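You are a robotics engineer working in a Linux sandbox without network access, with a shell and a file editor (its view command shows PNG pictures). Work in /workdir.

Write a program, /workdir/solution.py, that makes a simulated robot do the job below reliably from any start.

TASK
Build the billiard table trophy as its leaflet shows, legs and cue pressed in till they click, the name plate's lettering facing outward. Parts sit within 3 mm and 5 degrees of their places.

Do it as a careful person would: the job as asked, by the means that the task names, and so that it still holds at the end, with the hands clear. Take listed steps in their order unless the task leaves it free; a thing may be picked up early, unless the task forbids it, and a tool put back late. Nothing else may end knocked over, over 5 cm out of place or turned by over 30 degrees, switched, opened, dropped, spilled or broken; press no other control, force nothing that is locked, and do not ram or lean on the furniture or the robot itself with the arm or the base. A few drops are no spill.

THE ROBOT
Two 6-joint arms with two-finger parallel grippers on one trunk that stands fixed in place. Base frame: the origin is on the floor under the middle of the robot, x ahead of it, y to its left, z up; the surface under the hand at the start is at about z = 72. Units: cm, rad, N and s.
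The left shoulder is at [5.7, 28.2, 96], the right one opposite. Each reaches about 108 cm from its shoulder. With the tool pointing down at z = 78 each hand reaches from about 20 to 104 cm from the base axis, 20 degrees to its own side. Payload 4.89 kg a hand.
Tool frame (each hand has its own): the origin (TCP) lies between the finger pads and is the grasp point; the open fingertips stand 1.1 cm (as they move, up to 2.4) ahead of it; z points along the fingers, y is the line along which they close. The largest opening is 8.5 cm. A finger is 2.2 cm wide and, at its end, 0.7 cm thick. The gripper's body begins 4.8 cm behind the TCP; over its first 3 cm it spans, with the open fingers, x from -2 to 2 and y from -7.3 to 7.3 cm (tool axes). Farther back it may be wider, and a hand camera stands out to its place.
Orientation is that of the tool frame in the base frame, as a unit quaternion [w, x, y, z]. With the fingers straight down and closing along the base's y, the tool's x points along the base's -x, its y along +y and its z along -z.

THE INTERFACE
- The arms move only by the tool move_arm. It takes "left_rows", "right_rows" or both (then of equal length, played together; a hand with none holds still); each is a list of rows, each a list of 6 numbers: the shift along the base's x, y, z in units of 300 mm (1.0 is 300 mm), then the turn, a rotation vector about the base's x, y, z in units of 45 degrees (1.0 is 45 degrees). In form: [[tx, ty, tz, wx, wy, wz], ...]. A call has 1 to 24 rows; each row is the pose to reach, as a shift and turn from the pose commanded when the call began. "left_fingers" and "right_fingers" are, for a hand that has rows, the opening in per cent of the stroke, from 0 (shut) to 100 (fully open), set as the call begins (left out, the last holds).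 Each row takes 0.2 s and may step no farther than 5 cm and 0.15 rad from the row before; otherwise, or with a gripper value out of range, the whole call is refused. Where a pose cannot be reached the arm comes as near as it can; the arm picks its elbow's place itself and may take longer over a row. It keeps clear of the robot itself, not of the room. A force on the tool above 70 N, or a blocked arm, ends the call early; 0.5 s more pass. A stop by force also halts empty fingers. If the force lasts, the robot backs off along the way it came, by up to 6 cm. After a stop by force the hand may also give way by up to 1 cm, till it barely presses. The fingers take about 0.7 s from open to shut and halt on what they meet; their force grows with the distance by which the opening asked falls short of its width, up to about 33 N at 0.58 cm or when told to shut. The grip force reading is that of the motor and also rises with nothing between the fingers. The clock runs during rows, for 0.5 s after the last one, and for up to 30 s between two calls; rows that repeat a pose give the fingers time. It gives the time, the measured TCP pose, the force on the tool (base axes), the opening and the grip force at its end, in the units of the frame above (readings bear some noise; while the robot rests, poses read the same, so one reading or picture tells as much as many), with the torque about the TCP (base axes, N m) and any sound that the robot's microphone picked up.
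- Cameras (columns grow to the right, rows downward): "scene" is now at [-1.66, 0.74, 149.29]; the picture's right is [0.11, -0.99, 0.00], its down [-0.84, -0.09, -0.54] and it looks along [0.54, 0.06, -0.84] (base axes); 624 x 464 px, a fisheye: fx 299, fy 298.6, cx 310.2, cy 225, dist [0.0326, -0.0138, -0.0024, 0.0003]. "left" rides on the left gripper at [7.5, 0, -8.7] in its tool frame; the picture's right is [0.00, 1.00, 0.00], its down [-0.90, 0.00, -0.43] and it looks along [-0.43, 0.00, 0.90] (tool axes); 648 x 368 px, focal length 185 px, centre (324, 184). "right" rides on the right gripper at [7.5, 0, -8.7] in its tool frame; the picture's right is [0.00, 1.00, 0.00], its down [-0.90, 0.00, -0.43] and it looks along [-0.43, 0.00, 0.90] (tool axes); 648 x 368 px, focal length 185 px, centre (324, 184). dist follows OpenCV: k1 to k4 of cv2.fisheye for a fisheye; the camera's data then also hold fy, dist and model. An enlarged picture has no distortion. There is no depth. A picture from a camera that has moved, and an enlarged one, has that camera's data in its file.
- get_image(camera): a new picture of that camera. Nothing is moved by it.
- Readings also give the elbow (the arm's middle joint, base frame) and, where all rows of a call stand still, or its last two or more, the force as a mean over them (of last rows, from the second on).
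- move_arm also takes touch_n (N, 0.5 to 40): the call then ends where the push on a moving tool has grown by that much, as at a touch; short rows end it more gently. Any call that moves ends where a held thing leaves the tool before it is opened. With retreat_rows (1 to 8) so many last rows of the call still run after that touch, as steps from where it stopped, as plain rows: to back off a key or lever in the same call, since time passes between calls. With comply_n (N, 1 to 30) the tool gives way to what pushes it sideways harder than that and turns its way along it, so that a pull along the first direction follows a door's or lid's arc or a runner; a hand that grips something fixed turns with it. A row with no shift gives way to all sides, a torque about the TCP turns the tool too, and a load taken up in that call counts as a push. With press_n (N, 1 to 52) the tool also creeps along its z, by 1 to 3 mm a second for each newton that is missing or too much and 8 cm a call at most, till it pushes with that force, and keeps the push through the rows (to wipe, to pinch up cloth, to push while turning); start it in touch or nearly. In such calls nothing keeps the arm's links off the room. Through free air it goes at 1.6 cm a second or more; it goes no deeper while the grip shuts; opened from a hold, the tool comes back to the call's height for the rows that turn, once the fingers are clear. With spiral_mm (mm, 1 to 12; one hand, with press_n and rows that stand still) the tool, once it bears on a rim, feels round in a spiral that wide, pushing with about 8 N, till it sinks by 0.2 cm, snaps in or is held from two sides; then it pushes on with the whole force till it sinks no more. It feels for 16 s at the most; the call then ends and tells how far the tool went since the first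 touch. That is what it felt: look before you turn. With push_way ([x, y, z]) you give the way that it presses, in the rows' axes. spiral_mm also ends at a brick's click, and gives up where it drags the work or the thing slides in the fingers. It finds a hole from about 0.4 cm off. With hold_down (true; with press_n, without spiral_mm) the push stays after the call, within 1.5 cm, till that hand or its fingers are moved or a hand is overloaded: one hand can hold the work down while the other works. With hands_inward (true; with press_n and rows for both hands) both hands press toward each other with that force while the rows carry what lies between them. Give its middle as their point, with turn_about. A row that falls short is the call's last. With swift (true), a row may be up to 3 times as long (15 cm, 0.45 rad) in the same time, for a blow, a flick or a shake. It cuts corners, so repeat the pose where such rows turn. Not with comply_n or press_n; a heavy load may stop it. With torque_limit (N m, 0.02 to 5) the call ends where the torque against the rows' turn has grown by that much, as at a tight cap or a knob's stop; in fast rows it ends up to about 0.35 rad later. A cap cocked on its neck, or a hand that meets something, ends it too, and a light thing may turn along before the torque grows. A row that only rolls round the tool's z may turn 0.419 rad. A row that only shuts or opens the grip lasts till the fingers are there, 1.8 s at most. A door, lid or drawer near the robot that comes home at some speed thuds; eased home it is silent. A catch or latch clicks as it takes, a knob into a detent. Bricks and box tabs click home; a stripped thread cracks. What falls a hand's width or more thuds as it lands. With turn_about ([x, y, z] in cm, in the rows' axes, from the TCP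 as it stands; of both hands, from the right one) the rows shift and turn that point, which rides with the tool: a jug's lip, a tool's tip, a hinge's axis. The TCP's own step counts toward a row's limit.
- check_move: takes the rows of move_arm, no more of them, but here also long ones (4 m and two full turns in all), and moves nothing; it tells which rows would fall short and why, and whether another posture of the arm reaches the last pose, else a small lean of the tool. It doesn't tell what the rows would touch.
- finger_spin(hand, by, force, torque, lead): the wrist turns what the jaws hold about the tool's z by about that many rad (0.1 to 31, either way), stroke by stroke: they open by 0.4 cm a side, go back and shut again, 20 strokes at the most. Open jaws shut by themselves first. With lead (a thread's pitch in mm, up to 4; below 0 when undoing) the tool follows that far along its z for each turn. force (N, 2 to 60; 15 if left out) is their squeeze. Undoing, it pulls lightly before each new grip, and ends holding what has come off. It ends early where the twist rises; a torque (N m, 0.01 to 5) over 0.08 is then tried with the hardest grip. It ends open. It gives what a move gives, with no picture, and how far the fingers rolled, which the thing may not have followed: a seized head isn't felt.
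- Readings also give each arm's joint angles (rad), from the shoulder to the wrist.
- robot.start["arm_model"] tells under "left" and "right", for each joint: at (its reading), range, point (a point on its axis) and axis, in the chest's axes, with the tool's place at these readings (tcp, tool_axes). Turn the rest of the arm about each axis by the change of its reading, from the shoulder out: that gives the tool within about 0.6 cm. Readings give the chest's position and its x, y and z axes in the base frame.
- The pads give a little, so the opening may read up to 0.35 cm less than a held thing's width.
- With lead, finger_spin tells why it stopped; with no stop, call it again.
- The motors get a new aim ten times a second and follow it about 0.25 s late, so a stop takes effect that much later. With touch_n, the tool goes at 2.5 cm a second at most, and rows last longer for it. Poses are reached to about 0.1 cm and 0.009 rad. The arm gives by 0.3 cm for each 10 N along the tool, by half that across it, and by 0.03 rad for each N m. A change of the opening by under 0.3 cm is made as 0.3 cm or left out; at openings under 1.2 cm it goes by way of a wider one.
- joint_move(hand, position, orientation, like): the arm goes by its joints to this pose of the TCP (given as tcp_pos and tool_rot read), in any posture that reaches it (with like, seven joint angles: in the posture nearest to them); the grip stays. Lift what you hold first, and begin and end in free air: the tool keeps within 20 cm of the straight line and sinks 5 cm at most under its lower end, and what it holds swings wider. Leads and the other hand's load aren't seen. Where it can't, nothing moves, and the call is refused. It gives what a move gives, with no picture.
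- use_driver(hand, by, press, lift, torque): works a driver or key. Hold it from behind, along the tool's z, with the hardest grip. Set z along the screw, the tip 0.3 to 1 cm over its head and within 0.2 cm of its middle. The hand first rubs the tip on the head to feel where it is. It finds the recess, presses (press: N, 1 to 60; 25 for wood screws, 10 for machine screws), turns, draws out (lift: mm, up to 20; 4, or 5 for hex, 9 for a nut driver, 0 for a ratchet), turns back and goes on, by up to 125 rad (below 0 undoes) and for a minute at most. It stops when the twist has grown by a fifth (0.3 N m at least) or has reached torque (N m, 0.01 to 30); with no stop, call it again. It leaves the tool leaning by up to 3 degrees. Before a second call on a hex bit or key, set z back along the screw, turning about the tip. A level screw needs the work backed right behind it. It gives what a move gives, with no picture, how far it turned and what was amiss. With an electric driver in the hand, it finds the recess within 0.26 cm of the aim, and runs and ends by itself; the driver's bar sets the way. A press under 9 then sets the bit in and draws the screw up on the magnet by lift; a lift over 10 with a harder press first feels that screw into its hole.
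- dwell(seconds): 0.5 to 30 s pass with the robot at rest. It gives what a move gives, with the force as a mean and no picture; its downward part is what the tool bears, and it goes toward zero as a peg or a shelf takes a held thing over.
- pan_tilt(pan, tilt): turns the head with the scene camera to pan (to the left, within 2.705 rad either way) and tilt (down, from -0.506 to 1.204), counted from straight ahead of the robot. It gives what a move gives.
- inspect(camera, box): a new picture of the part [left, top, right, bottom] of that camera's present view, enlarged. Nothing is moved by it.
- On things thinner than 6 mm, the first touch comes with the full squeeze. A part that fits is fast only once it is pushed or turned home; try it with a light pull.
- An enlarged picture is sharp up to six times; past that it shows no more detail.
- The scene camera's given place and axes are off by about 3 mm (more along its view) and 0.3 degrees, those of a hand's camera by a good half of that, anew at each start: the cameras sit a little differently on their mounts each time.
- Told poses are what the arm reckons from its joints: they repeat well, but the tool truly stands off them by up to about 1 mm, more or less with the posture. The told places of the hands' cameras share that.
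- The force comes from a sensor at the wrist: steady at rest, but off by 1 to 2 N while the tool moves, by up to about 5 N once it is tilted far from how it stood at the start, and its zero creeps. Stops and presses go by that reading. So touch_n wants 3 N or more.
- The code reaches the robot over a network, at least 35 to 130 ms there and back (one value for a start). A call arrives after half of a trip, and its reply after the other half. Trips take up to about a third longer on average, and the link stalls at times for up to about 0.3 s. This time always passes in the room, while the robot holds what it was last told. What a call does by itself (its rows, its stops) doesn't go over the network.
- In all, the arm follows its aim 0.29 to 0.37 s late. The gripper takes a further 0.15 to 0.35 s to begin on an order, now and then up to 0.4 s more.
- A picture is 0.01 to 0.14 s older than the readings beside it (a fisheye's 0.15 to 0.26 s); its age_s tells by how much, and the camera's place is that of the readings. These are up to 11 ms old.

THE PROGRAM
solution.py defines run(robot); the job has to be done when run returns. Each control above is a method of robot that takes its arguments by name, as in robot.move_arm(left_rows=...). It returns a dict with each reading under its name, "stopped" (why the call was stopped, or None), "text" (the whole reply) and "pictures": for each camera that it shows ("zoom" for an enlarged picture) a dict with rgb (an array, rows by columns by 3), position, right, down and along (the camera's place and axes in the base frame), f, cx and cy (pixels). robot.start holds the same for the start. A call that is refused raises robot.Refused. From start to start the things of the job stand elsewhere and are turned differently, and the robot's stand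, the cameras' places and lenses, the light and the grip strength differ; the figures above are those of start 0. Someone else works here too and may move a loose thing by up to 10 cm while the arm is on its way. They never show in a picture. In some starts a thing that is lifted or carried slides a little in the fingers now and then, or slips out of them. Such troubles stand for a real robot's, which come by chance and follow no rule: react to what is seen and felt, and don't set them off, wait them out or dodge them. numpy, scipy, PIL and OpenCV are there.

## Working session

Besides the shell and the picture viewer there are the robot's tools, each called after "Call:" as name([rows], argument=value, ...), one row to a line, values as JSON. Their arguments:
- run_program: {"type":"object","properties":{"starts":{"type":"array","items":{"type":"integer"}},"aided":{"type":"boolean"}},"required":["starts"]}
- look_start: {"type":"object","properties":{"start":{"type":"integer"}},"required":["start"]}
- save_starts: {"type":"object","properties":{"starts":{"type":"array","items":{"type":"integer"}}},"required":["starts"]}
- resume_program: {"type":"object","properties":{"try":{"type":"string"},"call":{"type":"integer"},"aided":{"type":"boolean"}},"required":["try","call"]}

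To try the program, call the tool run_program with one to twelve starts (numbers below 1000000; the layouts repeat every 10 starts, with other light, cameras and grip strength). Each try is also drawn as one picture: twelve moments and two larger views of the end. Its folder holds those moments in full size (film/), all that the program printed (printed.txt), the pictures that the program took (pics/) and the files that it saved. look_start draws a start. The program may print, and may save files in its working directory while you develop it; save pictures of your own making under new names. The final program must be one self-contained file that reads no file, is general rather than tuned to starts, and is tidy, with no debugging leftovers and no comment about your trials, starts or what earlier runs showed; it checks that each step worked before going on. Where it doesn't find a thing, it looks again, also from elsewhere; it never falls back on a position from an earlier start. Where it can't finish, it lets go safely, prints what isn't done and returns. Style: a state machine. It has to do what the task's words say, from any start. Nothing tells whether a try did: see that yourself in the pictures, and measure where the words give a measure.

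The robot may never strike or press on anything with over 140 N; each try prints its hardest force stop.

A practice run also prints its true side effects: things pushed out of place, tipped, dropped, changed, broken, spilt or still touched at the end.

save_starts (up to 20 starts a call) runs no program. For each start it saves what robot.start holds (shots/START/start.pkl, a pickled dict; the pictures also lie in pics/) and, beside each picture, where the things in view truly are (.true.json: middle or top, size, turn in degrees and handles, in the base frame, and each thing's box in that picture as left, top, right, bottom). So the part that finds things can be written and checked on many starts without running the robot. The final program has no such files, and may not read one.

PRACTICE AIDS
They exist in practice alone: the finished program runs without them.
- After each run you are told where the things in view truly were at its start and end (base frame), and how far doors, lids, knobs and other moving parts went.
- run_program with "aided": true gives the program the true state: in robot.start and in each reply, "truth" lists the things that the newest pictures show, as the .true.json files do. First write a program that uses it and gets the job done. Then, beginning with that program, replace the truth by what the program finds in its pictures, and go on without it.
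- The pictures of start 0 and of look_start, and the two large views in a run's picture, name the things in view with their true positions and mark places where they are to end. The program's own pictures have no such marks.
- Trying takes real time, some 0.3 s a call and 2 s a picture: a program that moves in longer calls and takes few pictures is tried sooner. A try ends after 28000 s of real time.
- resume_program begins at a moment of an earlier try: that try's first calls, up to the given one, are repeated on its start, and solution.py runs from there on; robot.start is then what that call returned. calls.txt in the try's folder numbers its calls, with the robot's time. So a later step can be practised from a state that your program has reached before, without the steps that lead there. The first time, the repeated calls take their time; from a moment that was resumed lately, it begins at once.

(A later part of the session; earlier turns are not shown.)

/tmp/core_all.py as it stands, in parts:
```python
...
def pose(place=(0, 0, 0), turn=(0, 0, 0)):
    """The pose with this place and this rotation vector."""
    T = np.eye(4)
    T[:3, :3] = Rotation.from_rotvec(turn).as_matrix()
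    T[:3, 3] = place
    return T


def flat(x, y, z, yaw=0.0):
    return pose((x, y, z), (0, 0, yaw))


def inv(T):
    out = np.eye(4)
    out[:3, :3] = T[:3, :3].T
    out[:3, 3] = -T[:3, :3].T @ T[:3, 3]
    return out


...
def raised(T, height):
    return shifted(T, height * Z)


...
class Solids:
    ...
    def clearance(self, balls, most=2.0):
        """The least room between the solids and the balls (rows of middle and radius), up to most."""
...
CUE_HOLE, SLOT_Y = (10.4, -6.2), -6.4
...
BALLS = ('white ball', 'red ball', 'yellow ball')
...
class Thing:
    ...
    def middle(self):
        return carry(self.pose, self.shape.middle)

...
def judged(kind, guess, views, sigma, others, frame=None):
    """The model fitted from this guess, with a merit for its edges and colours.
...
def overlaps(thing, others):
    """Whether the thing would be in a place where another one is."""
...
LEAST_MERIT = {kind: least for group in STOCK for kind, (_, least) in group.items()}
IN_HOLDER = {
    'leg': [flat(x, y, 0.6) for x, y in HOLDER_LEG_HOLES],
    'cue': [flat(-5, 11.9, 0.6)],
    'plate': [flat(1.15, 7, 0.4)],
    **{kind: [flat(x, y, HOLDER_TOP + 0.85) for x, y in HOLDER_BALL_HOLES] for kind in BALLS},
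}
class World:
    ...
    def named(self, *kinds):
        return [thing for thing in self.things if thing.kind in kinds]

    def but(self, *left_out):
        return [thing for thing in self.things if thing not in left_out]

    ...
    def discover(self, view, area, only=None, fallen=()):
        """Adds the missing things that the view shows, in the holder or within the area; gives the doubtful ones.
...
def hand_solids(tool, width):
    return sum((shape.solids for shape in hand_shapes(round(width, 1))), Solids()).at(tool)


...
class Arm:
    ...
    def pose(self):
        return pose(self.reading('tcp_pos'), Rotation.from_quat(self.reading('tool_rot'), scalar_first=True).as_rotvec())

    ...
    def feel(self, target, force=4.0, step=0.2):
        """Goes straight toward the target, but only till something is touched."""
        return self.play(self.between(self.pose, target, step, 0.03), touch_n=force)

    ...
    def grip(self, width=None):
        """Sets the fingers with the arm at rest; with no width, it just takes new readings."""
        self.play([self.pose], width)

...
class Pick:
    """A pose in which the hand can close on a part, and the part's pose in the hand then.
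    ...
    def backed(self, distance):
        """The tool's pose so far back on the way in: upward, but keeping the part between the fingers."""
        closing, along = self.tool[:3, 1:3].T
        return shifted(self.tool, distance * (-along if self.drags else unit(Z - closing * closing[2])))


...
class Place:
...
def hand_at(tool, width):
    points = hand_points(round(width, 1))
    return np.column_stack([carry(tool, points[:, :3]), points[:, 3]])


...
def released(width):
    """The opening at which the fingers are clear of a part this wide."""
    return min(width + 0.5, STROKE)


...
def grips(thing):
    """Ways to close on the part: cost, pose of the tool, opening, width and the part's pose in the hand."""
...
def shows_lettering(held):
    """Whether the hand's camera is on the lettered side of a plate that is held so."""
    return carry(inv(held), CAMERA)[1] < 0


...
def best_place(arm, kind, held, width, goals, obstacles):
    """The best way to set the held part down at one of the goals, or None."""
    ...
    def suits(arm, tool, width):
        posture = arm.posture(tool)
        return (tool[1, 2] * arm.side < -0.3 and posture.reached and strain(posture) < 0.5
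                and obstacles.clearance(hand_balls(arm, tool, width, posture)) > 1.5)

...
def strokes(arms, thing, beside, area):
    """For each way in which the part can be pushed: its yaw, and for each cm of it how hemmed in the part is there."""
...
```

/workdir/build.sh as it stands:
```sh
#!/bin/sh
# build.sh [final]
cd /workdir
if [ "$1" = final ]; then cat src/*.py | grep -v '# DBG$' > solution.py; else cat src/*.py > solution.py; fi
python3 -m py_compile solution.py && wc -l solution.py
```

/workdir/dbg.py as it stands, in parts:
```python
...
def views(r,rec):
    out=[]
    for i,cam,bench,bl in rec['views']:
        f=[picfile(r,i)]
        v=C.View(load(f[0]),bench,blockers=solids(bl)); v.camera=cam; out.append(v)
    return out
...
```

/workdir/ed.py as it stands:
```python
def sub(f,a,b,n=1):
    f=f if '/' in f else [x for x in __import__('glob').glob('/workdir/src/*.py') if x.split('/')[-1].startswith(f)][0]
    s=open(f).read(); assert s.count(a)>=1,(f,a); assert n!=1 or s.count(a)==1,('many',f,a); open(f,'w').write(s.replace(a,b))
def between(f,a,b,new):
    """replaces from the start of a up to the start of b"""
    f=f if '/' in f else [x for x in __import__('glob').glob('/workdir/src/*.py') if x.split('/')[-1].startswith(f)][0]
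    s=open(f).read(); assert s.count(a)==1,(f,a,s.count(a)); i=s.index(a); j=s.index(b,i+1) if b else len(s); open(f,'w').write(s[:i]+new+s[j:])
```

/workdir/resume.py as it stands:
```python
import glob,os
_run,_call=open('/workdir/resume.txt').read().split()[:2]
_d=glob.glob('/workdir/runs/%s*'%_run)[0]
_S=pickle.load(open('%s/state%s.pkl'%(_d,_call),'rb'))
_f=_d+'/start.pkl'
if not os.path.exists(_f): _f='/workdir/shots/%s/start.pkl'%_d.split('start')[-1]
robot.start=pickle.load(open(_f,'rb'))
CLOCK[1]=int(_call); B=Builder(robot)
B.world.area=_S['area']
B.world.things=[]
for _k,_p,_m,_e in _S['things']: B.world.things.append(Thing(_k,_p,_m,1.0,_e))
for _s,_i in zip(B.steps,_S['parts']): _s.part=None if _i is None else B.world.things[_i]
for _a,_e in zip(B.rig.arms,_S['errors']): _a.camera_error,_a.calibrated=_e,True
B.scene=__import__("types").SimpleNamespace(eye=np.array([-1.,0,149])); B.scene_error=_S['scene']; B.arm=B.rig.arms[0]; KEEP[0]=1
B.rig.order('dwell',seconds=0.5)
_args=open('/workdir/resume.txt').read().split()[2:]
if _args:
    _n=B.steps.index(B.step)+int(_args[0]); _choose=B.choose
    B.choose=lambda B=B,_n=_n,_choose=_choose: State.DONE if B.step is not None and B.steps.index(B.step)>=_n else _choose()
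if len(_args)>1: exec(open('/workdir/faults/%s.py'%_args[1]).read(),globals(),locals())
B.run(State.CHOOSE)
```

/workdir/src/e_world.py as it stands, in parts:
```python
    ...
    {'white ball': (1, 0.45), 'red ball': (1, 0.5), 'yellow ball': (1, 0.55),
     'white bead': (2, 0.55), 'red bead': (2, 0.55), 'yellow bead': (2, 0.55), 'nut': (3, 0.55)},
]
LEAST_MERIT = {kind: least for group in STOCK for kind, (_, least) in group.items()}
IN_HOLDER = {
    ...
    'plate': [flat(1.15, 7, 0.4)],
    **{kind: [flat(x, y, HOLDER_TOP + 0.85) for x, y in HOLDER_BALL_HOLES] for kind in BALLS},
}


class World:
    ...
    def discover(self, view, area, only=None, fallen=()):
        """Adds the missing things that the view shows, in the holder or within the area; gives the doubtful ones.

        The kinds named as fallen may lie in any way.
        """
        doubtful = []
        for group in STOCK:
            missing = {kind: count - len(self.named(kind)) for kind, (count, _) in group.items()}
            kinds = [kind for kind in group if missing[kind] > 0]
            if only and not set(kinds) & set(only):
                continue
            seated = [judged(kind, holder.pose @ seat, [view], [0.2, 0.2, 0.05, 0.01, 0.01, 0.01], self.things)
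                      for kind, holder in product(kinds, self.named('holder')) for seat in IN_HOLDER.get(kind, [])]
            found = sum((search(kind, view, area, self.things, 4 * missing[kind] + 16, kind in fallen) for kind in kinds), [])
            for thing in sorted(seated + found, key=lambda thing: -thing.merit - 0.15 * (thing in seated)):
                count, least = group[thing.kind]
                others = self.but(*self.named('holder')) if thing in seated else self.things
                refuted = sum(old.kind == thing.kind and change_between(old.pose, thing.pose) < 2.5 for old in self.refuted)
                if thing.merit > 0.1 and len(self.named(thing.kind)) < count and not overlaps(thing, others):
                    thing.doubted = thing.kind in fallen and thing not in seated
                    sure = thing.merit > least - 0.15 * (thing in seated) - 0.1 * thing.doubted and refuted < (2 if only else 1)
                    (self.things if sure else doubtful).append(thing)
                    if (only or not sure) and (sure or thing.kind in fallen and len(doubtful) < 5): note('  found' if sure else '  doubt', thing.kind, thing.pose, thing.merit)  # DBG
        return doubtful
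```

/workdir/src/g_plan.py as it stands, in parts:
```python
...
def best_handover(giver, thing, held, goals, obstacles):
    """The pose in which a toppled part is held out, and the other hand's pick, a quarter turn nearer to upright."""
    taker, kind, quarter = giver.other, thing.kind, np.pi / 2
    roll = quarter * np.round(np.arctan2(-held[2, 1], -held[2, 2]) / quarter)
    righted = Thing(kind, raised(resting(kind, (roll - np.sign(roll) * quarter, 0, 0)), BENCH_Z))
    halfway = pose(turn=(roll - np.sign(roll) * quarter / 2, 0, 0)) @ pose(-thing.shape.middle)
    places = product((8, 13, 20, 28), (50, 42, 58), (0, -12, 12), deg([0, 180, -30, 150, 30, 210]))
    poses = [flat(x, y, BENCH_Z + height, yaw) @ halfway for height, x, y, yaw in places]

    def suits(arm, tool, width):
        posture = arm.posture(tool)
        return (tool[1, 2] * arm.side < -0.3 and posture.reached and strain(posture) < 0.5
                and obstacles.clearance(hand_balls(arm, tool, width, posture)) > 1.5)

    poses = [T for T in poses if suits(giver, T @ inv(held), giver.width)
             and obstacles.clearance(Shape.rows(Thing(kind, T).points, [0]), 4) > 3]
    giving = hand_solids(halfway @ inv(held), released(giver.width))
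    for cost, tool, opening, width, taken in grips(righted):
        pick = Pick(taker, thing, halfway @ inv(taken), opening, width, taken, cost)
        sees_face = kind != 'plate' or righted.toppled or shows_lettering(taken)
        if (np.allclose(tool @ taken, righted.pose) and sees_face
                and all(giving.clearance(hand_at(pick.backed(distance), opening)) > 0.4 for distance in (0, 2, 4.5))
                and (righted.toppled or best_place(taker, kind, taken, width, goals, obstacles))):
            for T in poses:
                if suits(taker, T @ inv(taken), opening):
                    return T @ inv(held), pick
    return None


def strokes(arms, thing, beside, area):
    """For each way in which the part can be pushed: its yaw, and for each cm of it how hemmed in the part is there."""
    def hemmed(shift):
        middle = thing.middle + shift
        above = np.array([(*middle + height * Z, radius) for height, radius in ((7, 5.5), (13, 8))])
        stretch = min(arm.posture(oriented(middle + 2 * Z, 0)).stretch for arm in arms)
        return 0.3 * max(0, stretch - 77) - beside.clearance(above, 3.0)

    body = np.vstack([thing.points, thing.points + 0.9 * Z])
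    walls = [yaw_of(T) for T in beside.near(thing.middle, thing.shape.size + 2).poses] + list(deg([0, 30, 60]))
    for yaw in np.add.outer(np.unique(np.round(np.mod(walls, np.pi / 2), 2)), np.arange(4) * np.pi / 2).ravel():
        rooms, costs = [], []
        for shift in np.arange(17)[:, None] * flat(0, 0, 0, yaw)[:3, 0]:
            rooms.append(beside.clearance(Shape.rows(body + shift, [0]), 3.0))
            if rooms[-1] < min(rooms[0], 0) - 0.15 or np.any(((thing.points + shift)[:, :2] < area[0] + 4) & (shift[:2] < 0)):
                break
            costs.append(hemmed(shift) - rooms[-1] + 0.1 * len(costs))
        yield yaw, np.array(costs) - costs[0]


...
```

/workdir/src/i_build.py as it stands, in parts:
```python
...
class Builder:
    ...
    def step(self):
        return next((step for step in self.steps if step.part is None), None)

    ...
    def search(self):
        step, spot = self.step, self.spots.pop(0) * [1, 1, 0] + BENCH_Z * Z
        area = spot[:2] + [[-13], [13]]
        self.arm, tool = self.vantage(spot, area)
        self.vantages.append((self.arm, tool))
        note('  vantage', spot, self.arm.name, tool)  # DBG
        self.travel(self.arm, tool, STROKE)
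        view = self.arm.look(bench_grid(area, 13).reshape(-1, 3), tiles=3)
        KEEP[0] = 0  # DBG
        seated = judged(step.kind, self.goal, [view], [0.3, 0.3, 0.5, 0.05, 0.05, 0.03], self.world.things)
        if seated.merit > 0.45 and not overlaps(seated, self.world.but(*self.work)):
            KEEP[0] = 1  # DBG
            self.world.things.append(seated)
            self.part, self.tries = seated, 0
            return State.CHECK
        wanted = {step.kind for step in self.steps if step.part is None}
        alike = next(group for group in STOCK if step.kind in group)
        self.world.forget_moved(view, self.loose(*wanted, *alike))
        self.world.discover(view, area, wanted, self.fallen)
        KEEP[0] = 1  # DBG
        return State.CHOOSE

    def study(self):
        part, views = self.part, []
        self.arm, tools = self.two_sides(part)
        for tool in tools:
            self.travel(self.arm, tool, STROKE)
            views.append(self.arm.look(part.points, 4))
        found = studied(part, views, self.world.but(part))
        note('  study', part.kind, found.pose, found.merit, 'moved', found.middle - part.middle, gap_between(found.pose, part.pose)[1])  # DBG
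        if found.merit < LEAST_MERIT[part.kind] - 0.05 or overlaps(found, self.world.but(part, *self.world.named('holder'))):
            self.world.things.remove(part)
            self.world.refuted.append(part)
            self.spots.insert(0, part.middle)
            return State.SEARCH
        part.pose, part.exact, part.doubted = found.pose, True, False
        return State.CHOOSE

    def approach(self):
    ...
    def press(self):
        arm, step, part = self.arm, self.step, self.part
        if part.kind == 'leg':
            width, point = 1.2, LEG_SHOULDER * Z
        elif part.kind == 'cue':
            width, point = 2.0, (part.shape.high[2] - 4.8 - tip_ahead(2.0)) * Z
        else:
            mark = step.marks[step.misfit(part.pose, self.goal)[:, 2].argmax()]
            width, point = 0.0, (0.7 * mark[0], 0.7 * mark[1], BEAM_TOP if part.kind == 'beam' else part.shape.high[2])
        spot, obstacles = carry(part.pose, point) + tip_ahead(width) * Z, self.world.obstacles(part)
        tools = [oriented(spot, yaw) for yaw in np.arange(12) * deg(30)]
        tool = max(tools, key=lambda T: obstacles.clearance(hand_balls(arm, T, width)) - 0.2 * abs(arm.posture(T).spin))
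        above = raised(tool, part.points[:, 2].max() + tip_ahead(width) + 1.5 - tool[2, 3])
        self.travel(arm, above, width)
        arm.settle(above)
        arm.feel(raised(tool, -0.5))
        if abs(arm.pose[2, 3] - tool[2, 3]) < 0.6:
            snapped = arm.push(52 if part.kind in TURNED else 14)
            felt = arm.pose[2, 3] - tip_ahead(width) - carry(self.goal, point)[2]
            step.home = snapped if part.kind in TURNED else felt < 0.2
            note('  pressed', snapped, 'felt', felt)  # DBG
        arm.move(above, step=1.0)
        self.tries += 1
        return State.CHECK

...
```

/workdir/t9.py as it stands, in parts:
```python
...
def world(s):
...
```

View /tmp/m.png

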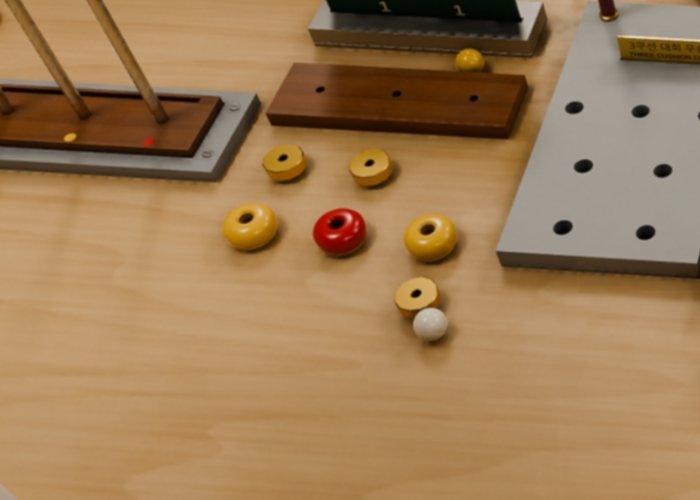

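```bash
cd /workdir; python3 - <<'EOF'
from ed import *
sub('e',"'white bead': (2, 0.55), 'red bead': (2, 0.55), 'yellow bead': (2, 0.55), 'nut': (3, 0.55)},\n]\n","'white bead': (2, 0.5), 'red bead': (2, 0.5), 'yellow bead': (2, 0.5), 'nut': (3, 0.45)},\n]\nSMALL_STRAYS = ('white bead', 'red bead', 'yellow bead', 'nut')\n")
sub('i',"""        part.pose, part.exact, part.doubted = found.pose, True, False
""","""        part.pose, part.exact, part.doubted = found.pose, True, False
        self.world.discover(views[-1], part.middle[:2] + [[-7], [7]], SMALL_STRAYS)
""")
EOF
./build.sh; cat t26.py; cat resume.txt
```

```text
2517 solution.py
# survey regression: new discover vs the logged result
import sys,re,time
from dbg import *
for d in sorted(glob.glob('runs/0*'))[int(sys.argv[1])::2]:
    if not os.path.exists(d+'/log.txt'): continue
    L=[l for l in open(d+'/log.txt') if ' plh(' in l]
    if not L or int(L[0].split()[0])!=11: continue
    old=[(k,np.array([float(x),float(y)]),int(m)) for k,x,y,z,m in re.findall(r'(\w+)\((-?\d+) (-?\d+) (\d+)\)(\d+)',L[0])]
    try: v=survey(d)
    except Exception: continue
    t0=time.time(); W=C.World(); W.area=C.bench_area(v); W.discover(v,W.area)
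    new=[(t.kind[:2]+t.kind[-1],t.middle[:2],int(100*t.merit)) for t in W.things]
    diff=lambda A,B:[(k,tuple(np.rint(p).astype(int).tolist()),m) for k,p,m in A if not any(k==j and np.linalg.norm(p-q)<1.5 for j,q,_ in B)]
    print(d[5:],'%.0fs'%(time.time()-t0),'lost',diff(old,new),'new',diff(new,old),flush=True)
029_start47 676 1
```

Call:
resume_program(try="029_start47", call=676)

```text
start 47: the program ran to its end; ended at 1191 s after 55 calls; force stops 0; side effects: none; picture: runs/030_start47/film.png
truly, at the start (base frame, cm): marble trophy plinth middle [68.2, -5.3, 73.3], turned -90.0 degrees; pinned trophy beam middle [59.9, -27.9, 73.9], turned -92.0 degrees; end slate middle [85.8, 3.7, 72.4], turned -91.0 degrees; short cushion rail middle [80.1, -28.8, 72.7], turned -2.0 degrees; long cushion rail middle [41.3, -10.4, 72.7], turned -50.0 degrees; pinned trophy beam middle [64.8, -29.4, 73.9], turned -81.0 degrees; end slate middle [84.4, -15.8, 72.4], turned 155.0 degrees; short cushion rail middle [94.0, -32.1, 72.7], turned 87.0 degrees; long cushion rail middle [73.4, -30.0, 72.7], turned 72.0 degrees; middle slate middle [84.1, -4.9, 72.4], turned -87.0 degrees; white trophy ball middle [78.5, -9.0, 73.1], turned 92.0 degrees; red trophy ball middle [88.6, 29.0, 73.1], turned -129.0 degrees; yellow trophy ball middle [51.8, 3.3, 73.1], turned 90.0 degrees; brass name plate middle [79.8, 17.5, 74.3], turned -90.0 degrees; turned trophy leg middle [91.8, 22.1, 73.1], turned 89.0 degrees; turned trophy leg middle [66.3, 8.9, 73.1], turned -111.0 degrees
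truly, at the end (base frame, cm): marble trophy plinth middle [68.2, -5.4, 73.3], turned -90.0 degrees; pinned trophy beam middle [74.0, -5.3, 80.5], turned -90.0 degrees; end slate middle [69.6, -11.4, 80.6], turned -90.0 degrees; short cushion rail middle [69.5, 2.7, 81.8], turned 90.0 degrees; long cushion rail middle [65.4, -5.4, 81.8], turned 90.0 degrees; pinned trophy beam middle [65.2, -5.4, 80.5], turned -90.0 degrees; end slate middle [69.5, 0.7, 80.6], turned 90.0 degrees; short cushion rail middle [69.7, -13.4, 81.8], turned -89.0 degrees; long cushion rail middle [73.8, -5.4, 81.8], turned -90.0 degrees; middle slate middle [69.5, -5.3, 80.6], turned -90.0 degrees; white trophy ball middle [70.9, -0.3, 81.9], turned -100.0 degrees; red trophy ball middle [69.5, -5.3, 81.9], turned 172.0 degrees; yellow trophy ball middle [68.2, -10.4, 81.9], turned 173.0 degrees; brass name plate middle [61.8, -5.4, 75.1], turned -90.0 degrees; turned trophy leg middle [65.1, 1.2, 76.5], turned 136.0 degrees; turned trophy leg middle [65.2, -12.0, 76.5], turned 169.0 degrees
name plate: the plate has to be moved first
name plate: no free grip from here
name plate: the plate has to be moved first
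The trophy is built.
```

```bash
cd /workdir; cut -c1-180 runs/030_start47/log.txt | head -90
```

```text
677 1094.1 == CHOOSE name plate
677 1094.1   pick right plate (62.36 -5.40 76.26 | -180.0 36.0 -179.7) cost 8.77
677 1094.1 !! the plate has to be moved first
677 1094.1 == APPROACH 
680 1100.1   turned 0.96
680 1100.1   near plate (65.38 -5.40 74.71 | -90.1 -0.1 90.4) merit 0.85 moved [ 0.05 -0.03 -0.06] free 0.69 [-0.11 -0.   -0.  ]
680 1100.1   lettering 0.00 0.18 [ -0.13 -12.26  14.02]
680 1100.1 !! no free grip from here
680 1100.1 == CHOOSE name plate
680 1100.1   pick left plate (62.77 -5.42 77.46 | 180.0 38.0 -179.4) cost -2.99
680 1100.1 !! the plate has to be moved first
680 1100.1 == APPROACH 
684 1114.8   turned 0.98
684 1114.8   near plate (61.47 -5.45 74.74 | -89.7 0.2 -89.6) merit 0.73 moved [-0.13 -0.02  0.04] free 0.74 [ 0.01  0.   -0.04]
684 1114.8   lettering 0.19 0.00 [ -2.79 -19.94  -2.87]
684 1114.8   pick (62.27 -5.45 76.24 | 179.8 36.3 -179.7) cost 8.55 open 8.53 None
684 1114.8 == GRASP 
692 1129.4   there 0.82 0.70 [ 0.14  0.01 -0.06]
693 1131.6   down (-0.08 -0.06 -0.09 | -0.0 -0.0 -0.2) width 8.01 8.00 37.40 [-0.7, 0.1, 4.1]
694 1133.7 == TURN_OVER 
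695 1133.7   held 0 [0.62 0.6  0.56] (-0.11 0.04 0.07 | 0.5 0.9 0.2)
695 1133.7   handover (49.95 1.98 85.28 | -178.9 81.9 91.6) (0.00 1.08 0.90 | 180.0 -21.0 -90.0) 0.96
698 1140.8   held 0 [0.91 0.93 0.93] (-0.02 -0.05 0.08 | -0.6 0.3 0.7)
700 1145.6   lettering 0.18 0.00 [  0.09 -13.27  11.37]
706 1153.7   there 0.91 0.91 [-0.05  0.04 -0.07]
707 1155.7   down (0.03 -0.01 -0.09 | 0.0 0.2 -0.1) width 8.01 8.00 37.60 [-0.1, 1.0, -0.5]
710 1165.3 == CARRY 
711 1165.3   held 0 [0.93 0.94 0.95] (0.02 -0.03 0.03 | 0.4 -1.9 -0.4)
711 1165.3   lettering 0.18 0.00 [ 0.16 -9.9   8.7 ]
711 1165.3   place (61.76 -5.42 76.65 | 179.3 22.0 180.0) drop 0 cost 0.17
712 1169.8 == ALIGN 
713 1169.8   held 0 [0.88 0.88 0.88] (0.11 -0.01 -0.03 | 0.1 -0.3 0.0)
714 1169.8   work q 0.91 moved (-0.02 0.03 -0.03 | 0.1 -0.1 -0.1)
716 1173.3   aligned [ 0.02  0.    1.91 -0.    0.    1.92]
716 1173.3 == INSERT 
717 1176.3     touch  [0.9, -1.1, 1.0] [0.11, 0.07, 0.05]
717 1176.3   insert 4.00 left 0.04 [ 0.03 -0.    0.04  0.02 -0.    0.03] [0.9, -1.1, 1.0]
718 1176.3   held 0 [0.69 0.69 0.29] (0.03 -0.02 0.01 | 0.1 0.4 0.0)
719 1176.3   work q 0.92 moved (-0.03 0.03 -0.01 | -0.0 0.0 0.0)
719 1176.3   gauged [-0.04 -0.05  0.03 -0.06 -0.05  0.04]
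719 1176.3 == RELEASE 
721 1180.7 == CHECK 
724 1181.8   work q 0.83 moved (0.02 -0.06 0.00 | -0.1 -0.1 -0.0)
724 1181.8   placed (0.02 0.02 -0.11 | -0.2 0.0 -0.1) merit 0.86 [ 0.03 -0.02 -0.11  0.01 -0.02 -0.11]
724 1181.8   lettering 0.17 0.00 [ 0.17 -9.95 16.78]
724 1181.8 == CHOOSE 
724 1181.8 == REVIEW 
729 1184.1   work q 0.74 moved (0.00 -0.01 0.04 | -0.1 0.1 0.0)
729 1184.1   review rear left leg 0.00 0.00 [0. 0. 0.]
729 1184.1   review rear right leg 0.00 0.00 [0. 0. 0.]
729 1184.1   review front left leg 0.42 0.26 [0.05 0.02 0.02]
729 1184.1   review front right leg 0.40 0.38 [-0.06  0.07 -0.05]
729 1184.1   review rear beam 0.00 0.00 [0. 0. 0. 0. 0. 0.]
729 1184.1   review front beam 0.49 0.22 [ 0.05  0.02 -0.12  0.03  0.02 -0.07]
729 1184.1   review left slate 0.46 0.21 [-0.01  0.02 -0.04 -0.01  0.03 -0.05]
729 1184.1   review right slate 0.56 0.33 [ 0.    0.   -0.1   0.   -0.01 -0.07]
729 1184.1   review middle slate 0.80 0.46 [-0.04 -0.01 -0.   -0.04  0.04 -0.06]
729 1184.1   review left rail 0.74 0.64 [ 0.04  0.14 -0.12  0.04  0.09 -0.11]
729 1184.1   review right rail 0.67 0.65 [ 0.05 -0.04 -0.04  0.05 -0.01 -0.05]
729 1184.1   review rear rail 0.60 0.91 [-0.04 -0.01 -0.04  0.09 -0.01 -0.1 ]
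729 1184.1   review front rail 0.91 1.00 [ 0.02  0.04 -0.07  0.05  0.04 -0.05]
729 1184.1   review white ball 0.49 1.00 [-0.04  0.04 -0.01]
729 1184.1   review red ball 0.87 1.00 [-0.02  0.03 -0.02]
729 1184.1   review yellow ball 0.75 1.00 [-0.02 -0.02 -0.01]
729 1184.1   review cue 0.59 0.91 [ 0.    0.03 -0.03]
729 1184.1   review name plate 0.75 0.58 [ 0.04  0.01 -0.15  0.02  0.01 -0.16]
```

```bash
cd /workdir; awk '$1>=649 && $1<=702' runs/029_start41/log.txt | cut -c1-150; cat > faults/nogrip.py <<'EOF'
# practice only: no grip for the plate till it has been nudged once
def _install(B):
    cheapest,nudge=B.cheapest,B.nudge
    def nudged():
        B.cheapest=cheapest
        return nudge()
    B.cheapest=lambda *a: None
    B.nudge=nudged
_install(B)
EOF
echo "029_start47 676 1 nogrip" > resume.txt
```

```text
649 1041.7   found plate (79.33 21.45 72.00 | 0.1 -0.0 180.0) 0.40
649 1041.7 == CHOOSE name plate
649 1041.7 == STUDY 
653 1054.4   studied 0.18 0.40
653 1054.4   rested (81.74 21.52 72.00 | -0.1 -0.0 -0.1) 0.13
653 1054.4   study plate (82.17 21.11 70.38 | 0.0 1.0 0.2) 0.40 moved [ 2.88 -0.34 -1.61] 3.14
653 1054.4 == SEARCH 
653 1054.4   vantage [79.33 21.46 72.  ] left (81.32 21.27 86.00 | 180.0 0.0 174.5)
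663 1060.5   doubt plate (77.83 21.50 71.99 | 0.1 0.0 179.9) 0.38
663 1060.5   doubt plate (75.64 21.50 71.99 | -0.1 -0.0 -0.1) 0.35
663 1060.5   doubt plate (74.93 21.50 71.99 | 0.1 -0.0 179.9) 0.33
663 1060.5   doubt plate (70.46 20.95 73.05 | -76.4 -8.5 175.3) 0.33
663 1060.5 == CHOOSE name plate
663 1060.5 == SEARCH 
663 1060.5   vantage [79.92 27.61 72.  ] left (80.58 25.72 86.00 | 180.0 0.0 109.2)
673 1068.0   doubt plate (73.03 22.01 74.66 | -85.4 10.9 -174.1) 0.29
673 1068.0   doubt plate (72.34 21.58 73.45 | -71.1 3.9 -179.7) 0.29
673 1068.0   doubt plate (71.42 21.92 74.45 | -84.9 11.0 -174.4) 0.28
673 1068.0   doubt plate (71.59 21.85 72.89 | -73.5 -11.2 169.2) 0.26
673 1068.0 == CHOOSE name plate
673 1068.0 !! not found
673 1068.0 == SURVEY 
684 1080.1    ple(79 -15 74)82
684 1080.1 == CHOOSE name plate
684 1080.1 == STUDY 
688 1097.5   studied 0.70 0.70
688 1097.5   rested (79.54 -15.11 71.97 | 0.1 0.0 -95.9) 0.73
688 1097.5   study plate (79.54 -15.11 71.97 | 0.1 0.0 -95.9) 0.73 moved [ 0.25  0.05 -0.05] 0.04
688 1097.5 == CHOOSE name plate
688 1097.5   pick right plate (79.62 -15.12 75.20 | 180.0 12.1 174.1) cost 0.80
688 1097.5 == APPROACH 
691 1104.7   turned 0.89
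691 1104.7   near plate (79.56 -15.15 71.98 | 0.5 0.0 -96.0) merit 0.86 moved [ 0.01 -0.03  0.01] free 0.87 [-0.   -0.    0.01]
691 1104.7   lettering (2.5, 3.5) 0.00
691 1104.7   pick (79.46 -15.14 75.20 | -180.0 11.5 -6.0) cost 1.64 open 8.53 None
691 1104.7 == GRASP 
699 1120.7   there 0.85 1.00 [-0.01 -0.01  0.03]
700 1122.9   down (-0.05 0.05 -0.01 | 0.1 -0.2 0.2) width 8.00 8.00 28.10 [1.0, 0.0, 0.8]
701 1125.0 == CARRY 
702 1125.0   held 0 [0.92 0.92 0.92] (-0.00 -0.02 -0.02 | -0.0 -1.4 -0.3)
702 1125.0   place (61.07 5.30 76.40 | -179.8 10.8 177.0) drop 0 cost 0.12
```

Call:
resume_program(try="029_start47", call=676)

```text
start 47: the program ran to its end; ended at 1552 s after 337 calls; force stops 0; side effects: none; picture: runs/031_start47/film.png
truly, at the start (base frame, cm): marble trophy plinth middle [68.2, -5.3, 73.3], turned -90.0 degrees; pinned trophy beam middle [59.9, -27.9, 73.9], turned -92.0 degrees; end slate middle [85.8, 3.7, 72.4], turned -91.0 degrees; short cushion rail middle [80.1, -28.8, 72.7], turned -2.0 degrees; long cushion rail middle [41.3, -10.4, 72.7], turned -50.0 degrees; pinned trophy beam middle [64.8, -29.4, 73.9], turned -81.0 degrees; end slate middle [84.4, -15.8, 72.4], turned 155.0 degrees; short cushion rail middle [94.0, -32.1, 72.7], turned 87.0 degrees; long cushion rail middle [73.4, -30.0, 72.7], turned 72.0 degrees; middle slate middle [84.1, -4.9, 72.4], turned -87.0 degrees; white trophy ball middle [78.5, -9.0, 73.1], turned 92.0 degrees; red trophy ball middle [88.6, 29.0, 73.1], turned -129.0 degrees; yellow trophy ball middle [51.8, 3.3, 73.1], turned 90.0 degrees; brass name plate middle [79.8, 17.5, 74.3], turned -90.0 degrees; turned trophy leg middle [91.8, 22.1, 73.1], turned 89.0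 degrees; turned trophy leg middle [66.3, 8.9, 73.1], turned -111.0 degrees
truly, at the end (base frame, cm): marble trophy plinth middle [68.2, -5.4, 73.3], turned -90.0 degrees; pinned trophy beam middle [74.0, -5.3, 80.5], turned -90.0 degrees; end slate middle [69.6, -11.4, 80.6], turned -90.0 degrees; short cushion rail middle [69.5, 2.7, 81.8], turned 90.0 degrees; long cushion rail middle [65.4, -5.4, 81.8], turned 90.0 degrees; pinned trophy beam middle [65.2, -5.4, 80.5], turned -90.0 degrees; end slate middle [69.5, 0.7, 80.6], turned 90.0 degrees; short cushion rail middle [69.7, -13.4, 81.8], turned -89.0 degrees; long cushion rail middle [73.8, -5.4, 81.8], turned -90.0 degrees; middle slate middle [69.5, -5.3, 80.6], turned -90.0 degrees; white trophy ball middle [70.9, -0.3, 81.9], turned -100.0 degrees; red trophy ball middle [69.5, -5.3, 81.9], turned 172.0 degrees; yellow trophy ball middle [68.2, -10.4, 81.9], turned 173.0 degrees; brass name plate middle [61.7, -5.4, 75.1], turned -90.0 degrees; turned trophy leg middle [65.1, 1.2, 76.5], turned 136.0 degrees; turned trophy leg middle [65.2, -12.0, 76.5], turned 169.0 degrees
name plate: the plate has to be moved first
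name plate: sits badly
name plate: the plate has to be moved first
name plate: it has been moved
name plate: the plate has to be moved first
name plate: cannot be passed on as it is held
name plate: the plate has to be moved first
name plate: cannot be put in as it is held
name plate: it moved in the fingers
name plate: slipped out of the fingers
name plate: not found
The trophy is built.
```

```bash
cd /workdir; grep -v -E "review|turned|studied|rested|vantage" runs/031_start47/log.txt | cut -c1-170 | head -230
```

```text
677 1094.1 == CHOOSE name plate
677 1094.1   pick left plate (62.73 -5.39 77.51 | 180.0 38.0 180.0) cost -3.10
677 1094.1 !! the plate has to be moved first
677 1094.1 == APPROACH 
681 1106.9   near plate (65.23 -5.41 74.81 | -90.2 -0.0 90.4) merit 0.77 moved [-0.1  -0.03  0.04] free 0.78 [ 0.01  0.   -0.07]
681 1106.9   lettering 0.00 0.18 [  2.75 -19.9    6.64]
681 1106.9   pick (62.63 -5.42 77.56 | 180.0 38.0 -179.4) cost -3.10 open 0.00 [-3.3  -0.03  0.  ]
681 1106.9 == NUDGE 
687 1122.9     touch  [-0.2, 0.1, 1.8] [0.1, -0.02, -0.02]
688 1125.8   nudged [-3.17 -0.11 -0.  ] -0.08 [2.6, 0.0, 5.9]
689 1128.9 == SEARCH 
700 1139.5 == CHECK 
703 1141.2   work q 0.81 moved (-0.02 0.03 0.01 | 0.1 -0.2 -0.2)
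703 1141.2   placed (0.09 0.15 0.45 | -2.3 -2.2 -3.4) merit 0.49 [ 0.33 -0.1   0.34 -0.03 -0.09  0.56]
703 1141.2   lettering 0.25 0.23 [ 3.4  -7.3  22.11]
703 1141.2 == PRESS 
706 1150.4     push 79.52 0.00 0.00
707 1152.3     push 79.08 0.20 0.00
708 1154.2     push 78.66 0.60 0.00
709 1156.1     push 78.25 0.60 0.00
710 1158.0     push 77.87 -0.20 0.00
711 1159.9     push 77.39 -0.50 0.00
712 1161.8     push 77.31 6.10 0.00
713 1163.3     push 77.30 13.20 0.00
714 1164.6   pressed False felt -2.14
715 1166.5 == CHECK 
718 1167.9   work q 0.77 moved (-0.02 -0.02 -0.03 | -0.2 -0.1 -0.1)
718 1167.9   placed (0.13 0.17 0.33 | -0.9 -2.0 -3.4) merit 0.47 [ 0.35 -0.13  0.22 -0.01 -0.12  0.43]
718 1167.9   lettering 0.24 0.32 [ 3.4  -7.55 21.74]
718 1167.9 !! sits badly
718 1167.9 == CHOOSE name plate
718 1167.9   pick right plate (62.03 -5.38 76.84 | -177.7 22.9 177.7) cost 3.02
718 1167.9 !! the plate has to be moved first
718 1167.9 == APPROACH 
721 1171.1   near plate (61.08 -5.96 77.33 | -178.9 2.1 86.0) merit 0.33 moved [-0.82 -0.61 -0.  ] free 0.37 [ 0.14  0.55 -0.26]
721 1171.1   lettering 0.00 0.13 [  0.46 -10.27 -12.16]
721 1171.1   pick (61.34 -5.49 76.51 | -179.9 8.1 177.6) cost 3.42 open 8.53 None
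721 1171.1 == GRASP 
728 1181.9   there 0.36 0.52 [-0.59  0.23 -0.15]
728 1181.9   short (-0.10 -0.03 -0.05 | -0.1 -0.0 -0.2)
729 1184.1 !! it has been moved
729 1184.1 == STUDY 
733 1191.5   study plate (59.29 -5.40 74.75 | -90.0 -0.1 -92.4) 0.79 moved [-0.   -0.   -0.43] 1.50
733 1191.5 == CHOOSE name plate
733 1191.5   pick right plate (60.30 -5.45 76.23 | -179.9 48.0 177.6) cost 6.72
733 1191.5 !! the plate has to be moved first
733 1191.5 == APPROACH 
737 1200.6   near plate (59.43 -5.37 74.73 | -90.8 -0.2 -92.7) merit 0.89 moved [ 0.14  0.03 -0.04] free 0.89 [-0.01  0.    0.01]
737 1200.6   lettering 0.14 0.00 [  0.22  -7.7  -10.56]
737 1200.6   pick (60.76 -5.43 76.21 | -179.8 35.2 177.4) cost 6.99 open 8.53 None
737 1200.6 == GRASP 
742 1208.4   there 0.60 1.00 [0.01 0.03 0.03]
743 1210.4   down (-0.08 -0.00 -0.10 | -0.3 0.3 -0.0) width 8.01 8.00 37.80 [1.2, -1.7, 2.8]
744 1212.5 == TURN_OVER 
745 1212.5   held 0 [0.7  0.71 0.71] (-0.10 0.02 0.06 | 0.6 -0.3 0.3)
745 1212.5 !! cannot be passed on as it is held
745 1212.5 == SET_ASIDE 
745 1212.5   route 3 top 79.77 lack 0.69 (47.54 -6.82 76.77 | 179.6 35.7 -134.6)
748 1221.1     touch  [0.7, 1.1, 0.1] [-0.15, -0.01, -0.02]
750 1224.7 == SEARCH 
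760 1227.3   found plate (46.57 -7.76 72.03 | -90.1 0.1 -45.0) 0.73
760 1227.3 == CHOOSE name plate
760 1227.3 == STUDY 
764 1235.7   study plate (46.53 -7.74 72.13 | -90.0 -0.0 -45.6) 0.68 moved [-0.02  0.01  0.1 ] 0.01
764 1235.7 == CHOOSE name plate
764 1235.7   pick right plate (47.88 -6.41 74.25 | -180.0 0.0 134.4) cost 0.82
764 1235.7 !! the plate has to be moved first
764 1235.7 == APPROACH 
767 1240.4   near plate (46.60 -7.83 72.09 | -89.9 0.0 -43.8) merit 0.73 moved [ 0.02 -0.05 -0.04] free 0.75 [ 0.17 -0.14 -0.37]
767 1240.4   lettering 0.16 0.00 [ -7.37 -16.83   2.03]
767 1240.4   pick (47.90 -6.47 74.25 | 179.9 -0.0 136.2) cost 0.82 open 4.68 None
767 1240.4 == GRASP 
772 1247.5   there 0.66 1.00 [ 0.09 -0.02 -0.16]
773 1249.7   down (-0.01 0.00 -0.10 | 0.2 -0.1 0.2) width 3.80 3.78 37.90 [0.6, -1.1, 3.9]
774 1251.8 == TURN_OVER 
775 1251.8   held 0 [0.75 0.74 0.75] (-0.05 -0.04 0.12 | 2.0 -0.5 -0.0)
775 1251.8   handover (49.97 -1.69 81.67 | 133.0 -0.3 -179.6) (0.00 0.93 0.93 | 180.0 -45.0 -90.0) 0.00
777 1256.2   held 0 [0.76 0.76 0.76] (0.04 0.04 -0.14 | -1.8 0.4 0.1)
780 1264.1   lettering 0.17 0.00 [  0.04 -10.67  15.44]
787 1273.3   there 0.87 0.49 [ 0.03 -0.15 -0.05]
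788 1275.5   down (0.00 -0.02 0.01 | 0.2 -0.2 0.0) width 8.01 8.00 37.60 [-1.5, 1.4, 0.9]
791 1284.3 == CARRY 
792 1284.3   held 0 [0.95 0.96 0.96] (0.11 0.01 0.09 | -0.1 -1.0 -0.1)
792 1284.3   lettering 0.22 0.00 [ 0.1  -7.37 12.36]
792 1284.3 !! cannot be put in as it is held
792 1284.3 == SET_ASIDE 
795 1294.8     touch  [-0.5, -0.8, 1.7] [0.15, -0.08, 0.02]
797 1298.4 == SEARCH 
807 1300.0   found plate (47.84 1.67 71.96 | -0.1 0.0 44.9) 0.66
807 1300.0 == CHOOSE name plate
807 1300.0 == STUDY 
811 1309.6   study plate (47.84 1.68 71.98 | 0.2 0.1 44.6) 0.66 moved [0.01 0.   0.02] 0.01
811 1309.6 == CHOOSE name plate
811 1309.6   pick right plate (47.80 1.74 75.21 | 179.9 12.2 -45.4) cost 1.11
811 1309.6 == APPROACH 
815 1321.5   near plate (47.72 1.68 71.98 | 0.5 -0.0 45.1) merit 0.84 moved [-0.12 -0.02 -0.01] free 0.83 [-0.   -0.01  0.  ]
815 1321.5   lettering 0.00 0.00 [ 0.11 -8.88 16.14]
815 1321.5   pick (47.79 1.60 75.20 | 180.0 11.5 135.1) cost 1.10 open 8.53 None
815 1321.5 == GRASP 
823 1337.0   there 0.65 1.00 [ 0.1  -0.01 -0.16]
824 1339.2   down (-0.03 -0.02 -0.11 | 0.1 -0.3 -0.3) width 8.01 8.00 37.80 [-0.1, -1.1, 5.6]
825 1341.3 == CARRY 
826 1341.3   held 0 [0.87 0.64 0.72] (-0.04 -0.07 -0.01 | -0.1 -1.5 0.4)
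826 1341.3   lettering 0.16 0.00 [ 0.15 -8.66 10.45]
826 1341.3   place (61.73 -5.29 76.55 | -179.7 10.4 -179.4) drop 0 cost 0.08
827 1345.0 == ALIGN 
828 1345.0   held 0 [0.92 0.92 0.92] (0.06 0.03 -0.01 | 0.3 0.1 -0.0)
829 1345.0   work q 0.91 moved (0.01 0.03 -0.02 | 0.2 0.1 0.1)
831 1348.4 !! it moved in the fingers
831 1348.4 == RECOVER 
833 1351.4     STOP stopped in row 5 (right hand): the held thing left the tool; the commanded pose is now the measured one [0.6, -0.7, 0.5] [0.06, 0.08, -0.01]
833 1351.4 !! slipped out of the fingers
833 1351.4 == SEARCH 
843 1355.6   doubt plate (59.73 -12.96 82.80 | -7.4 24.1 -57.3) 0.16
843 1355.6 == CHOOSE name plate
843 1355.6 !! not found
843 1355.6 == SURVEY 
854 1367.4    ple(79 62 74)71
854 1367.4 == CHOOSE name plate
854 1367.4 == STUDY 
858 1382.4   study plate (76.50 62.57 74.99 | -90.5 -33.9 -144.0) 0.01 moved [-1.83 -0.65  1.09] 2.71
858 1382.4 == SEARCH 
869 1390.7   found plate (74.41 54.60 72.00 | 0.1 0.0 90.0) 0.50
869 1390.7 == CHOOSE name plate
869 1390.7 == STUDY 
874 1403.2   study plate (74.40 55.93 72.47 | -10.6 -0.1 90.1) 0.16 moved [-0.36  1.33  0.44] 0.19
874 1403.2 == SEARCH 
885 1412.1   doubt plate (69.69 49.42 72.79 | -7.2 -0.2 0.1) 0.24
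885 1412.1   doubt plate (66.45 49.40 72.85 | 7.7 -0.7 -179.7) 0.19
885 1412.1   doubt plate (65.69 50.06 73.13 | -103.1 -2.9 110.4) 0.17
885 1412.1   doubt plate (70.12 45.83 73.33 | -98.2 -7.0 0.9) 0.14
885 1412.1 == CHOOSE name plate
885 1412.1 == SEARCH 
895 1421.7   doubt plate (99.00 39.54 72.00 | 0.0 -0.0 0.2) 0.18
895 1421.7   doubt plate (98.77 39.54 72.00 | 0.0 0.0 -179.8) 0.17
895 1421.7   doubt plate (100.25 39.54 72.00 | -0.0 -0.0 -179.9) 0.16
895 1421.7   doubt plate (101.13 39.54 72.00 | -0.0 0.0 0.0) 0.16
895 1421.7 == CHOOSE name plate
895 1421.7 == SEARCH 
906 1436.0   doubt plate (70.58 -17.63 72.16 | -90.0 -0.0 -176.2) 0.13
906 1436.0   doubt plate (71.09 -21.38 72.16 | -90.0 -0.0 3.8) 0.12
906 1436.0 == CHOOSE name plate
906 1436.0 == SEARCH 
917 1448.4   doubt plate (80.69 10.78 71.96 | -0.3 -0.1 -180.0) 0.26
917 1448.4   doubt plate (71.80 6.72 71.99 | -0.0 0.0 -179.6) 0.26
917 1448.4   doubt plate (70.78 6.72 72.00 | 0.0 0.0 0.4) 0.25
917 1448.4   doubt plate (80.64 10.77 71.98 | 0.2 0.0 0.0) 0.25
917 1448.4 == CHOOSE name plate
917 1448.4 == SEARCH 
927 1454.8   doubt plate (92.01 6.84 72.00 | -0.0 0.0 -88.0) 0.14
927 1454.8   doubt plate (91.97 8.04 72.00 | 0.0 -0.0 91.9) 0.14
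927 1454.8   doubt plate (92.01 6.93 72.00 | -0.0 0.0 92.0) 0.14
927 1454.8   doubt plate (91.96 8.51 71.99 | -0.0 0.0 -88.1) 0.14
927 1454.8 == CHOOSE name plate
927 1454.8 == SEARCH 
938 1465.6   doubt plate (69.04 30.38 72.92 | -82.3 10.5 -175.0) 0.20
938 1465.6   doubt plate (65.80 30.69 73.35 | 52.2 -17.5 8.6) 0.18
938 1465.6   doubt plate (68.91 27.86 72.00 | -0.0 -0.0 0.0) 0.13
938 1465.6   doubt plate (65.96 32.96 72.00 | -0.0 0.0 144.6) 0.13
938 1465.6 == CHOOSE name plate
938 1465.6 == SEARCH 
949 1480.8   doubt plate (98.80 -16.61 72.16 | -90.0 0.0 1.9) 0.14
949 1480.8   doubt plate (93.09 -19.89 72.00 | 0.0 0.0 -87.9) 0.10
949 1480.8   doubt plate (93.09 -19.89 72.00 | 0.0 -0.0 92.1) 0.10
949 1480.8   doubt plate (93.01 -17.64 72.00 | 0.0 0.0 92.0) 0.10
949 1480.8 == CHOOSE name plate
949 1480.8 == SEARCH 
960 1492.3   doubt plate (89.52 54.56 72.16 | -90.0 -0.0 -89.9) 0.15
960 1492.3   doubt plate (89.53 51.25 72.17 | -90.0 -0.0 -89.6) 0.13
960 1492.3   doubt plate (89.52 52.09 72.16 | -90.0 0.0 -89.9) 0.13
960 1492.3   doubt plate (93.32 49.26 72.16 | -90.0 0.0 90.5) 0.13
960 1492.3 == CHOOSE name plate
960 1492.3 == SEARCH 
970 1500.9   doubt plate (85.89 32.79 73.76 | -44.5 0.3 -90.1) 0.32
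970 1500.9   doubt plate (86.76 32.98 73.24 | 29.3 14.5 99.1) 0.29
970 1500.9   doubt plate (88.78 18.29 72.00 | -0.0 -0.0 -89.9) 0.14
970 1500.9   doubt plate (88.78 17.66 71.99 | 0.0 -0.0 90.1) 0.13
970 1500.9 == CHOOSE name plate
970 1500.9 == SEARCH 
981 1514.6   doubt plate (87.06 -41.11 72.00 | 0.0 -0.0 180.0) 0.14
981 1514.6   doubt plate (85.61 -41.11 72.00 | -0.0 -0.0 -0.0) 0.14
981 1514.6   doubt plate (100.88 -41.01 72.00 | 0.0 -0.0 -180.0) 0.14
981 1514.6   doubt plate (88.64 -41.11 72.00 | 0.0 -0.0 -180.0) 0.14
981 1514.6 == CHOOSE name plate
981 1514.6 == SEARCH 
992 1527.1   doubt plate (66.13 48.44 72.84 | -88.2 -1.8 -123.8) 0.21
992 1527.1   doubt plate (68.07 48.59 72.00 | -0.0 -0.0 -177.5) 0.18
992 1527.1   doubt plate (74.55 56.83 72.00 | 0.1 -0.0 90.1) 0.18
992 1527.1   doubt plate (74.55 55.44 72.00 | 0.0 -0.0 -89.9) 0.18
992 1527.1 == CHOOSE name plate
992 1527.1 == SEARCH 
1003 1540.3 == CHECK 
1006 1542.0   work q 0.83 moved (0.03 -0.04 0.04 | -0.3 -0.1 0.0)
1006 1542.0   placed (-0.02 0.17 -0.06 | 0.8 1.1 -0.1) merit 0.40 [ 0.18  0.02 -0.    0.17  0.03 -0.12]
1006 1542.0   lettering 0.00 0.00 [ 7.18  3.53 24.11]
1006 1542.0 == CHOOSE 
1006 1542.0 == REVIEW 
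1011 1544.9   work q 0.73 moved (-0.04 0.03 0.03 | 0.1 0.2 -0.0)
```

```bash
cd /workdir; cat > e18.py <<'EOF'
from ed import *
sub('e',"""            seated = [judged(kind, holder.pose @ seat, [view], [0.2, 0.2, 0.05, 0.01, 0.01, 0.01], self.things)
                      for kind, holder in product(kinds, self.named('holder')) for seat in IN_HOLDER.get(kind, [])]
""","""            seated = [judged(kind, base.pose @ seat, [view], [0.2, 0.2, 0.05, 0.01, 0.01, 0.01], self.things)
                      for kind, base in product(kinds, self.named(*SEATS)) for seat in SEATS[base.kind].get(kind, [])]
""")
sub('e',"others = self.but(*self.named('holder')) if thing in seated else self.things","others = self.but(*self.named(*SEATS)) if thing in seated else self.things")
sub('e',"that the view shows, in the holder or within the area;","that the view shows, in a seat or within the area;")
sub('e',"""for kind in BALLS},
}
""","""for kind in BALLS},
}
SEATS = {'holder': IN_HOLDER, 'plinth': {'plate': [flat(0, SLOT_Y, 1.2)]}}
""")
sub('i',"if seated.merit > 0.45 and not overlaps(","if step.kind != 'plate' and seated.merit > 0.45 and not overlaps(")
sub('i',"""        arm.feel(raised(tool, -0.5))
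        if abs(arm.pose[2, 3] - tool[2, 3]) < 0.6:
""","""        if arm.feel(raised(tool, -0.8)) and abs(arm.pose[2, 3] - tool[2, 3]) < 0.6:
""")
sub('i',"""        if found.merit < LEAST_MERIT[part.kind] - 0.05 or overlaps(found, self.world.but(part, *self.world.named('holder'))):
""","""        bases = [base for base in self.world.named(*SEATS) if part.kind in SEATS[base.kind]]
        if found.merit < LEAST_MERIT[part.kind] - 0.05 or overlaps(found, self.world.but(part, *bases)):
""")
between('g',"    giving = hand_solids(halfway","def strokes(",'''    giving, best, limit = hand_solids(halfway @ inv(held), released(giver.width)), None, np.inf
    for cost, tool, opening, width, taken in takewhile(lambda grip: grip[0] < limit, grips(righted)):
        pick = Pick(taker, thing, halfway @ inv(taken), opening, width, taken, cost)
        sees_face = kind != 'plate' or righted.toppled or shows_lettering(taken)
        if (np.allclose(tool @ taken, righted.pose) and sees_face
                and all(giving.clearance(hand_at(pick.backed(distance), opening)) > 0.4 for distance in (0, 2, 4.5))):
            T = next((T for T in poses if suits(taker, T @ inv(taken), opening)), None)
            if T is not None and not righted.toppled:
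                place = best_place(taker, kind, taken, width, goals, obstacles)
                cost += place.cost if place else np.inf
            if T is not None and cost < limit:
                best, limit = (T @ inv(held), pick), cost
    return best


''')
EOF
python3 e18.py && ./build.sh; cat t28.py; grep -n "overlaps(found, self.world.but(part" src/i_build.py
```

```text
2520 solution.py
import st,time,numpy as np
C=st.C; C.note=lambda *a:None
rng=np.random.default_rng(0)
for run,call,kinds in (('024',749,['plate']),('021_start21',324,['beam','short rail','long rail'])):
 for kind in kinds:
  for roll in C.ROLLS[1:2 if kind=='beam' else 4]:
    for k in range(4 if kind=='plate' else 1):
        import glob
        states=sorted(int(f.split('state')[-1][:-4]) for f in glob.glob(f'runs/{run}*/state*.pkl'))
        B=st.builder(run,max(s for s in states if s<=call)); B.failed=lambda why,state:state
        if kind=='plate': B.world.things.remove(B.world.named('plate')[0])
        t=C.Thing(kind,C.flat(rng.uniform(42,52),rng.uniform(-15,15),72,rng.uniform(-3,3))@C.resting(kind,roll),0.8,1,True); B.world.things.append(t)
        t0=time.time(); p=B.cheapest([t],None); t1=time.time()
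        if p is None: print(kind,roll,'no pick'); continue
        p.arm.rig.reading=dict(p.arm.rig.reading); p.arm.rig.reading[p.arm.name+'_gripper_width']=p.width
        h=C.best_handover(p.arm,t,p.held,[B.goal] if kind=='plate' else B.spare_places(t),B.world.obstacles(t))
        print(kind,round(np.degrees(roll[0])),p.arm.name,C.ps(C.inv(p.held)),'%.1f'%p.cost,'%.1fs %.1fs'%(t1-t0,time.time()-t1), h and (C.ps(h[0]),C.ps(C.inv(h[1].held)),round(float(h[1].cost),1)))
455:        if found.merit < LEAST_MERIT[part.kind] - 0.05 or overlaps(found, self.world.but(part, *bases)):
```

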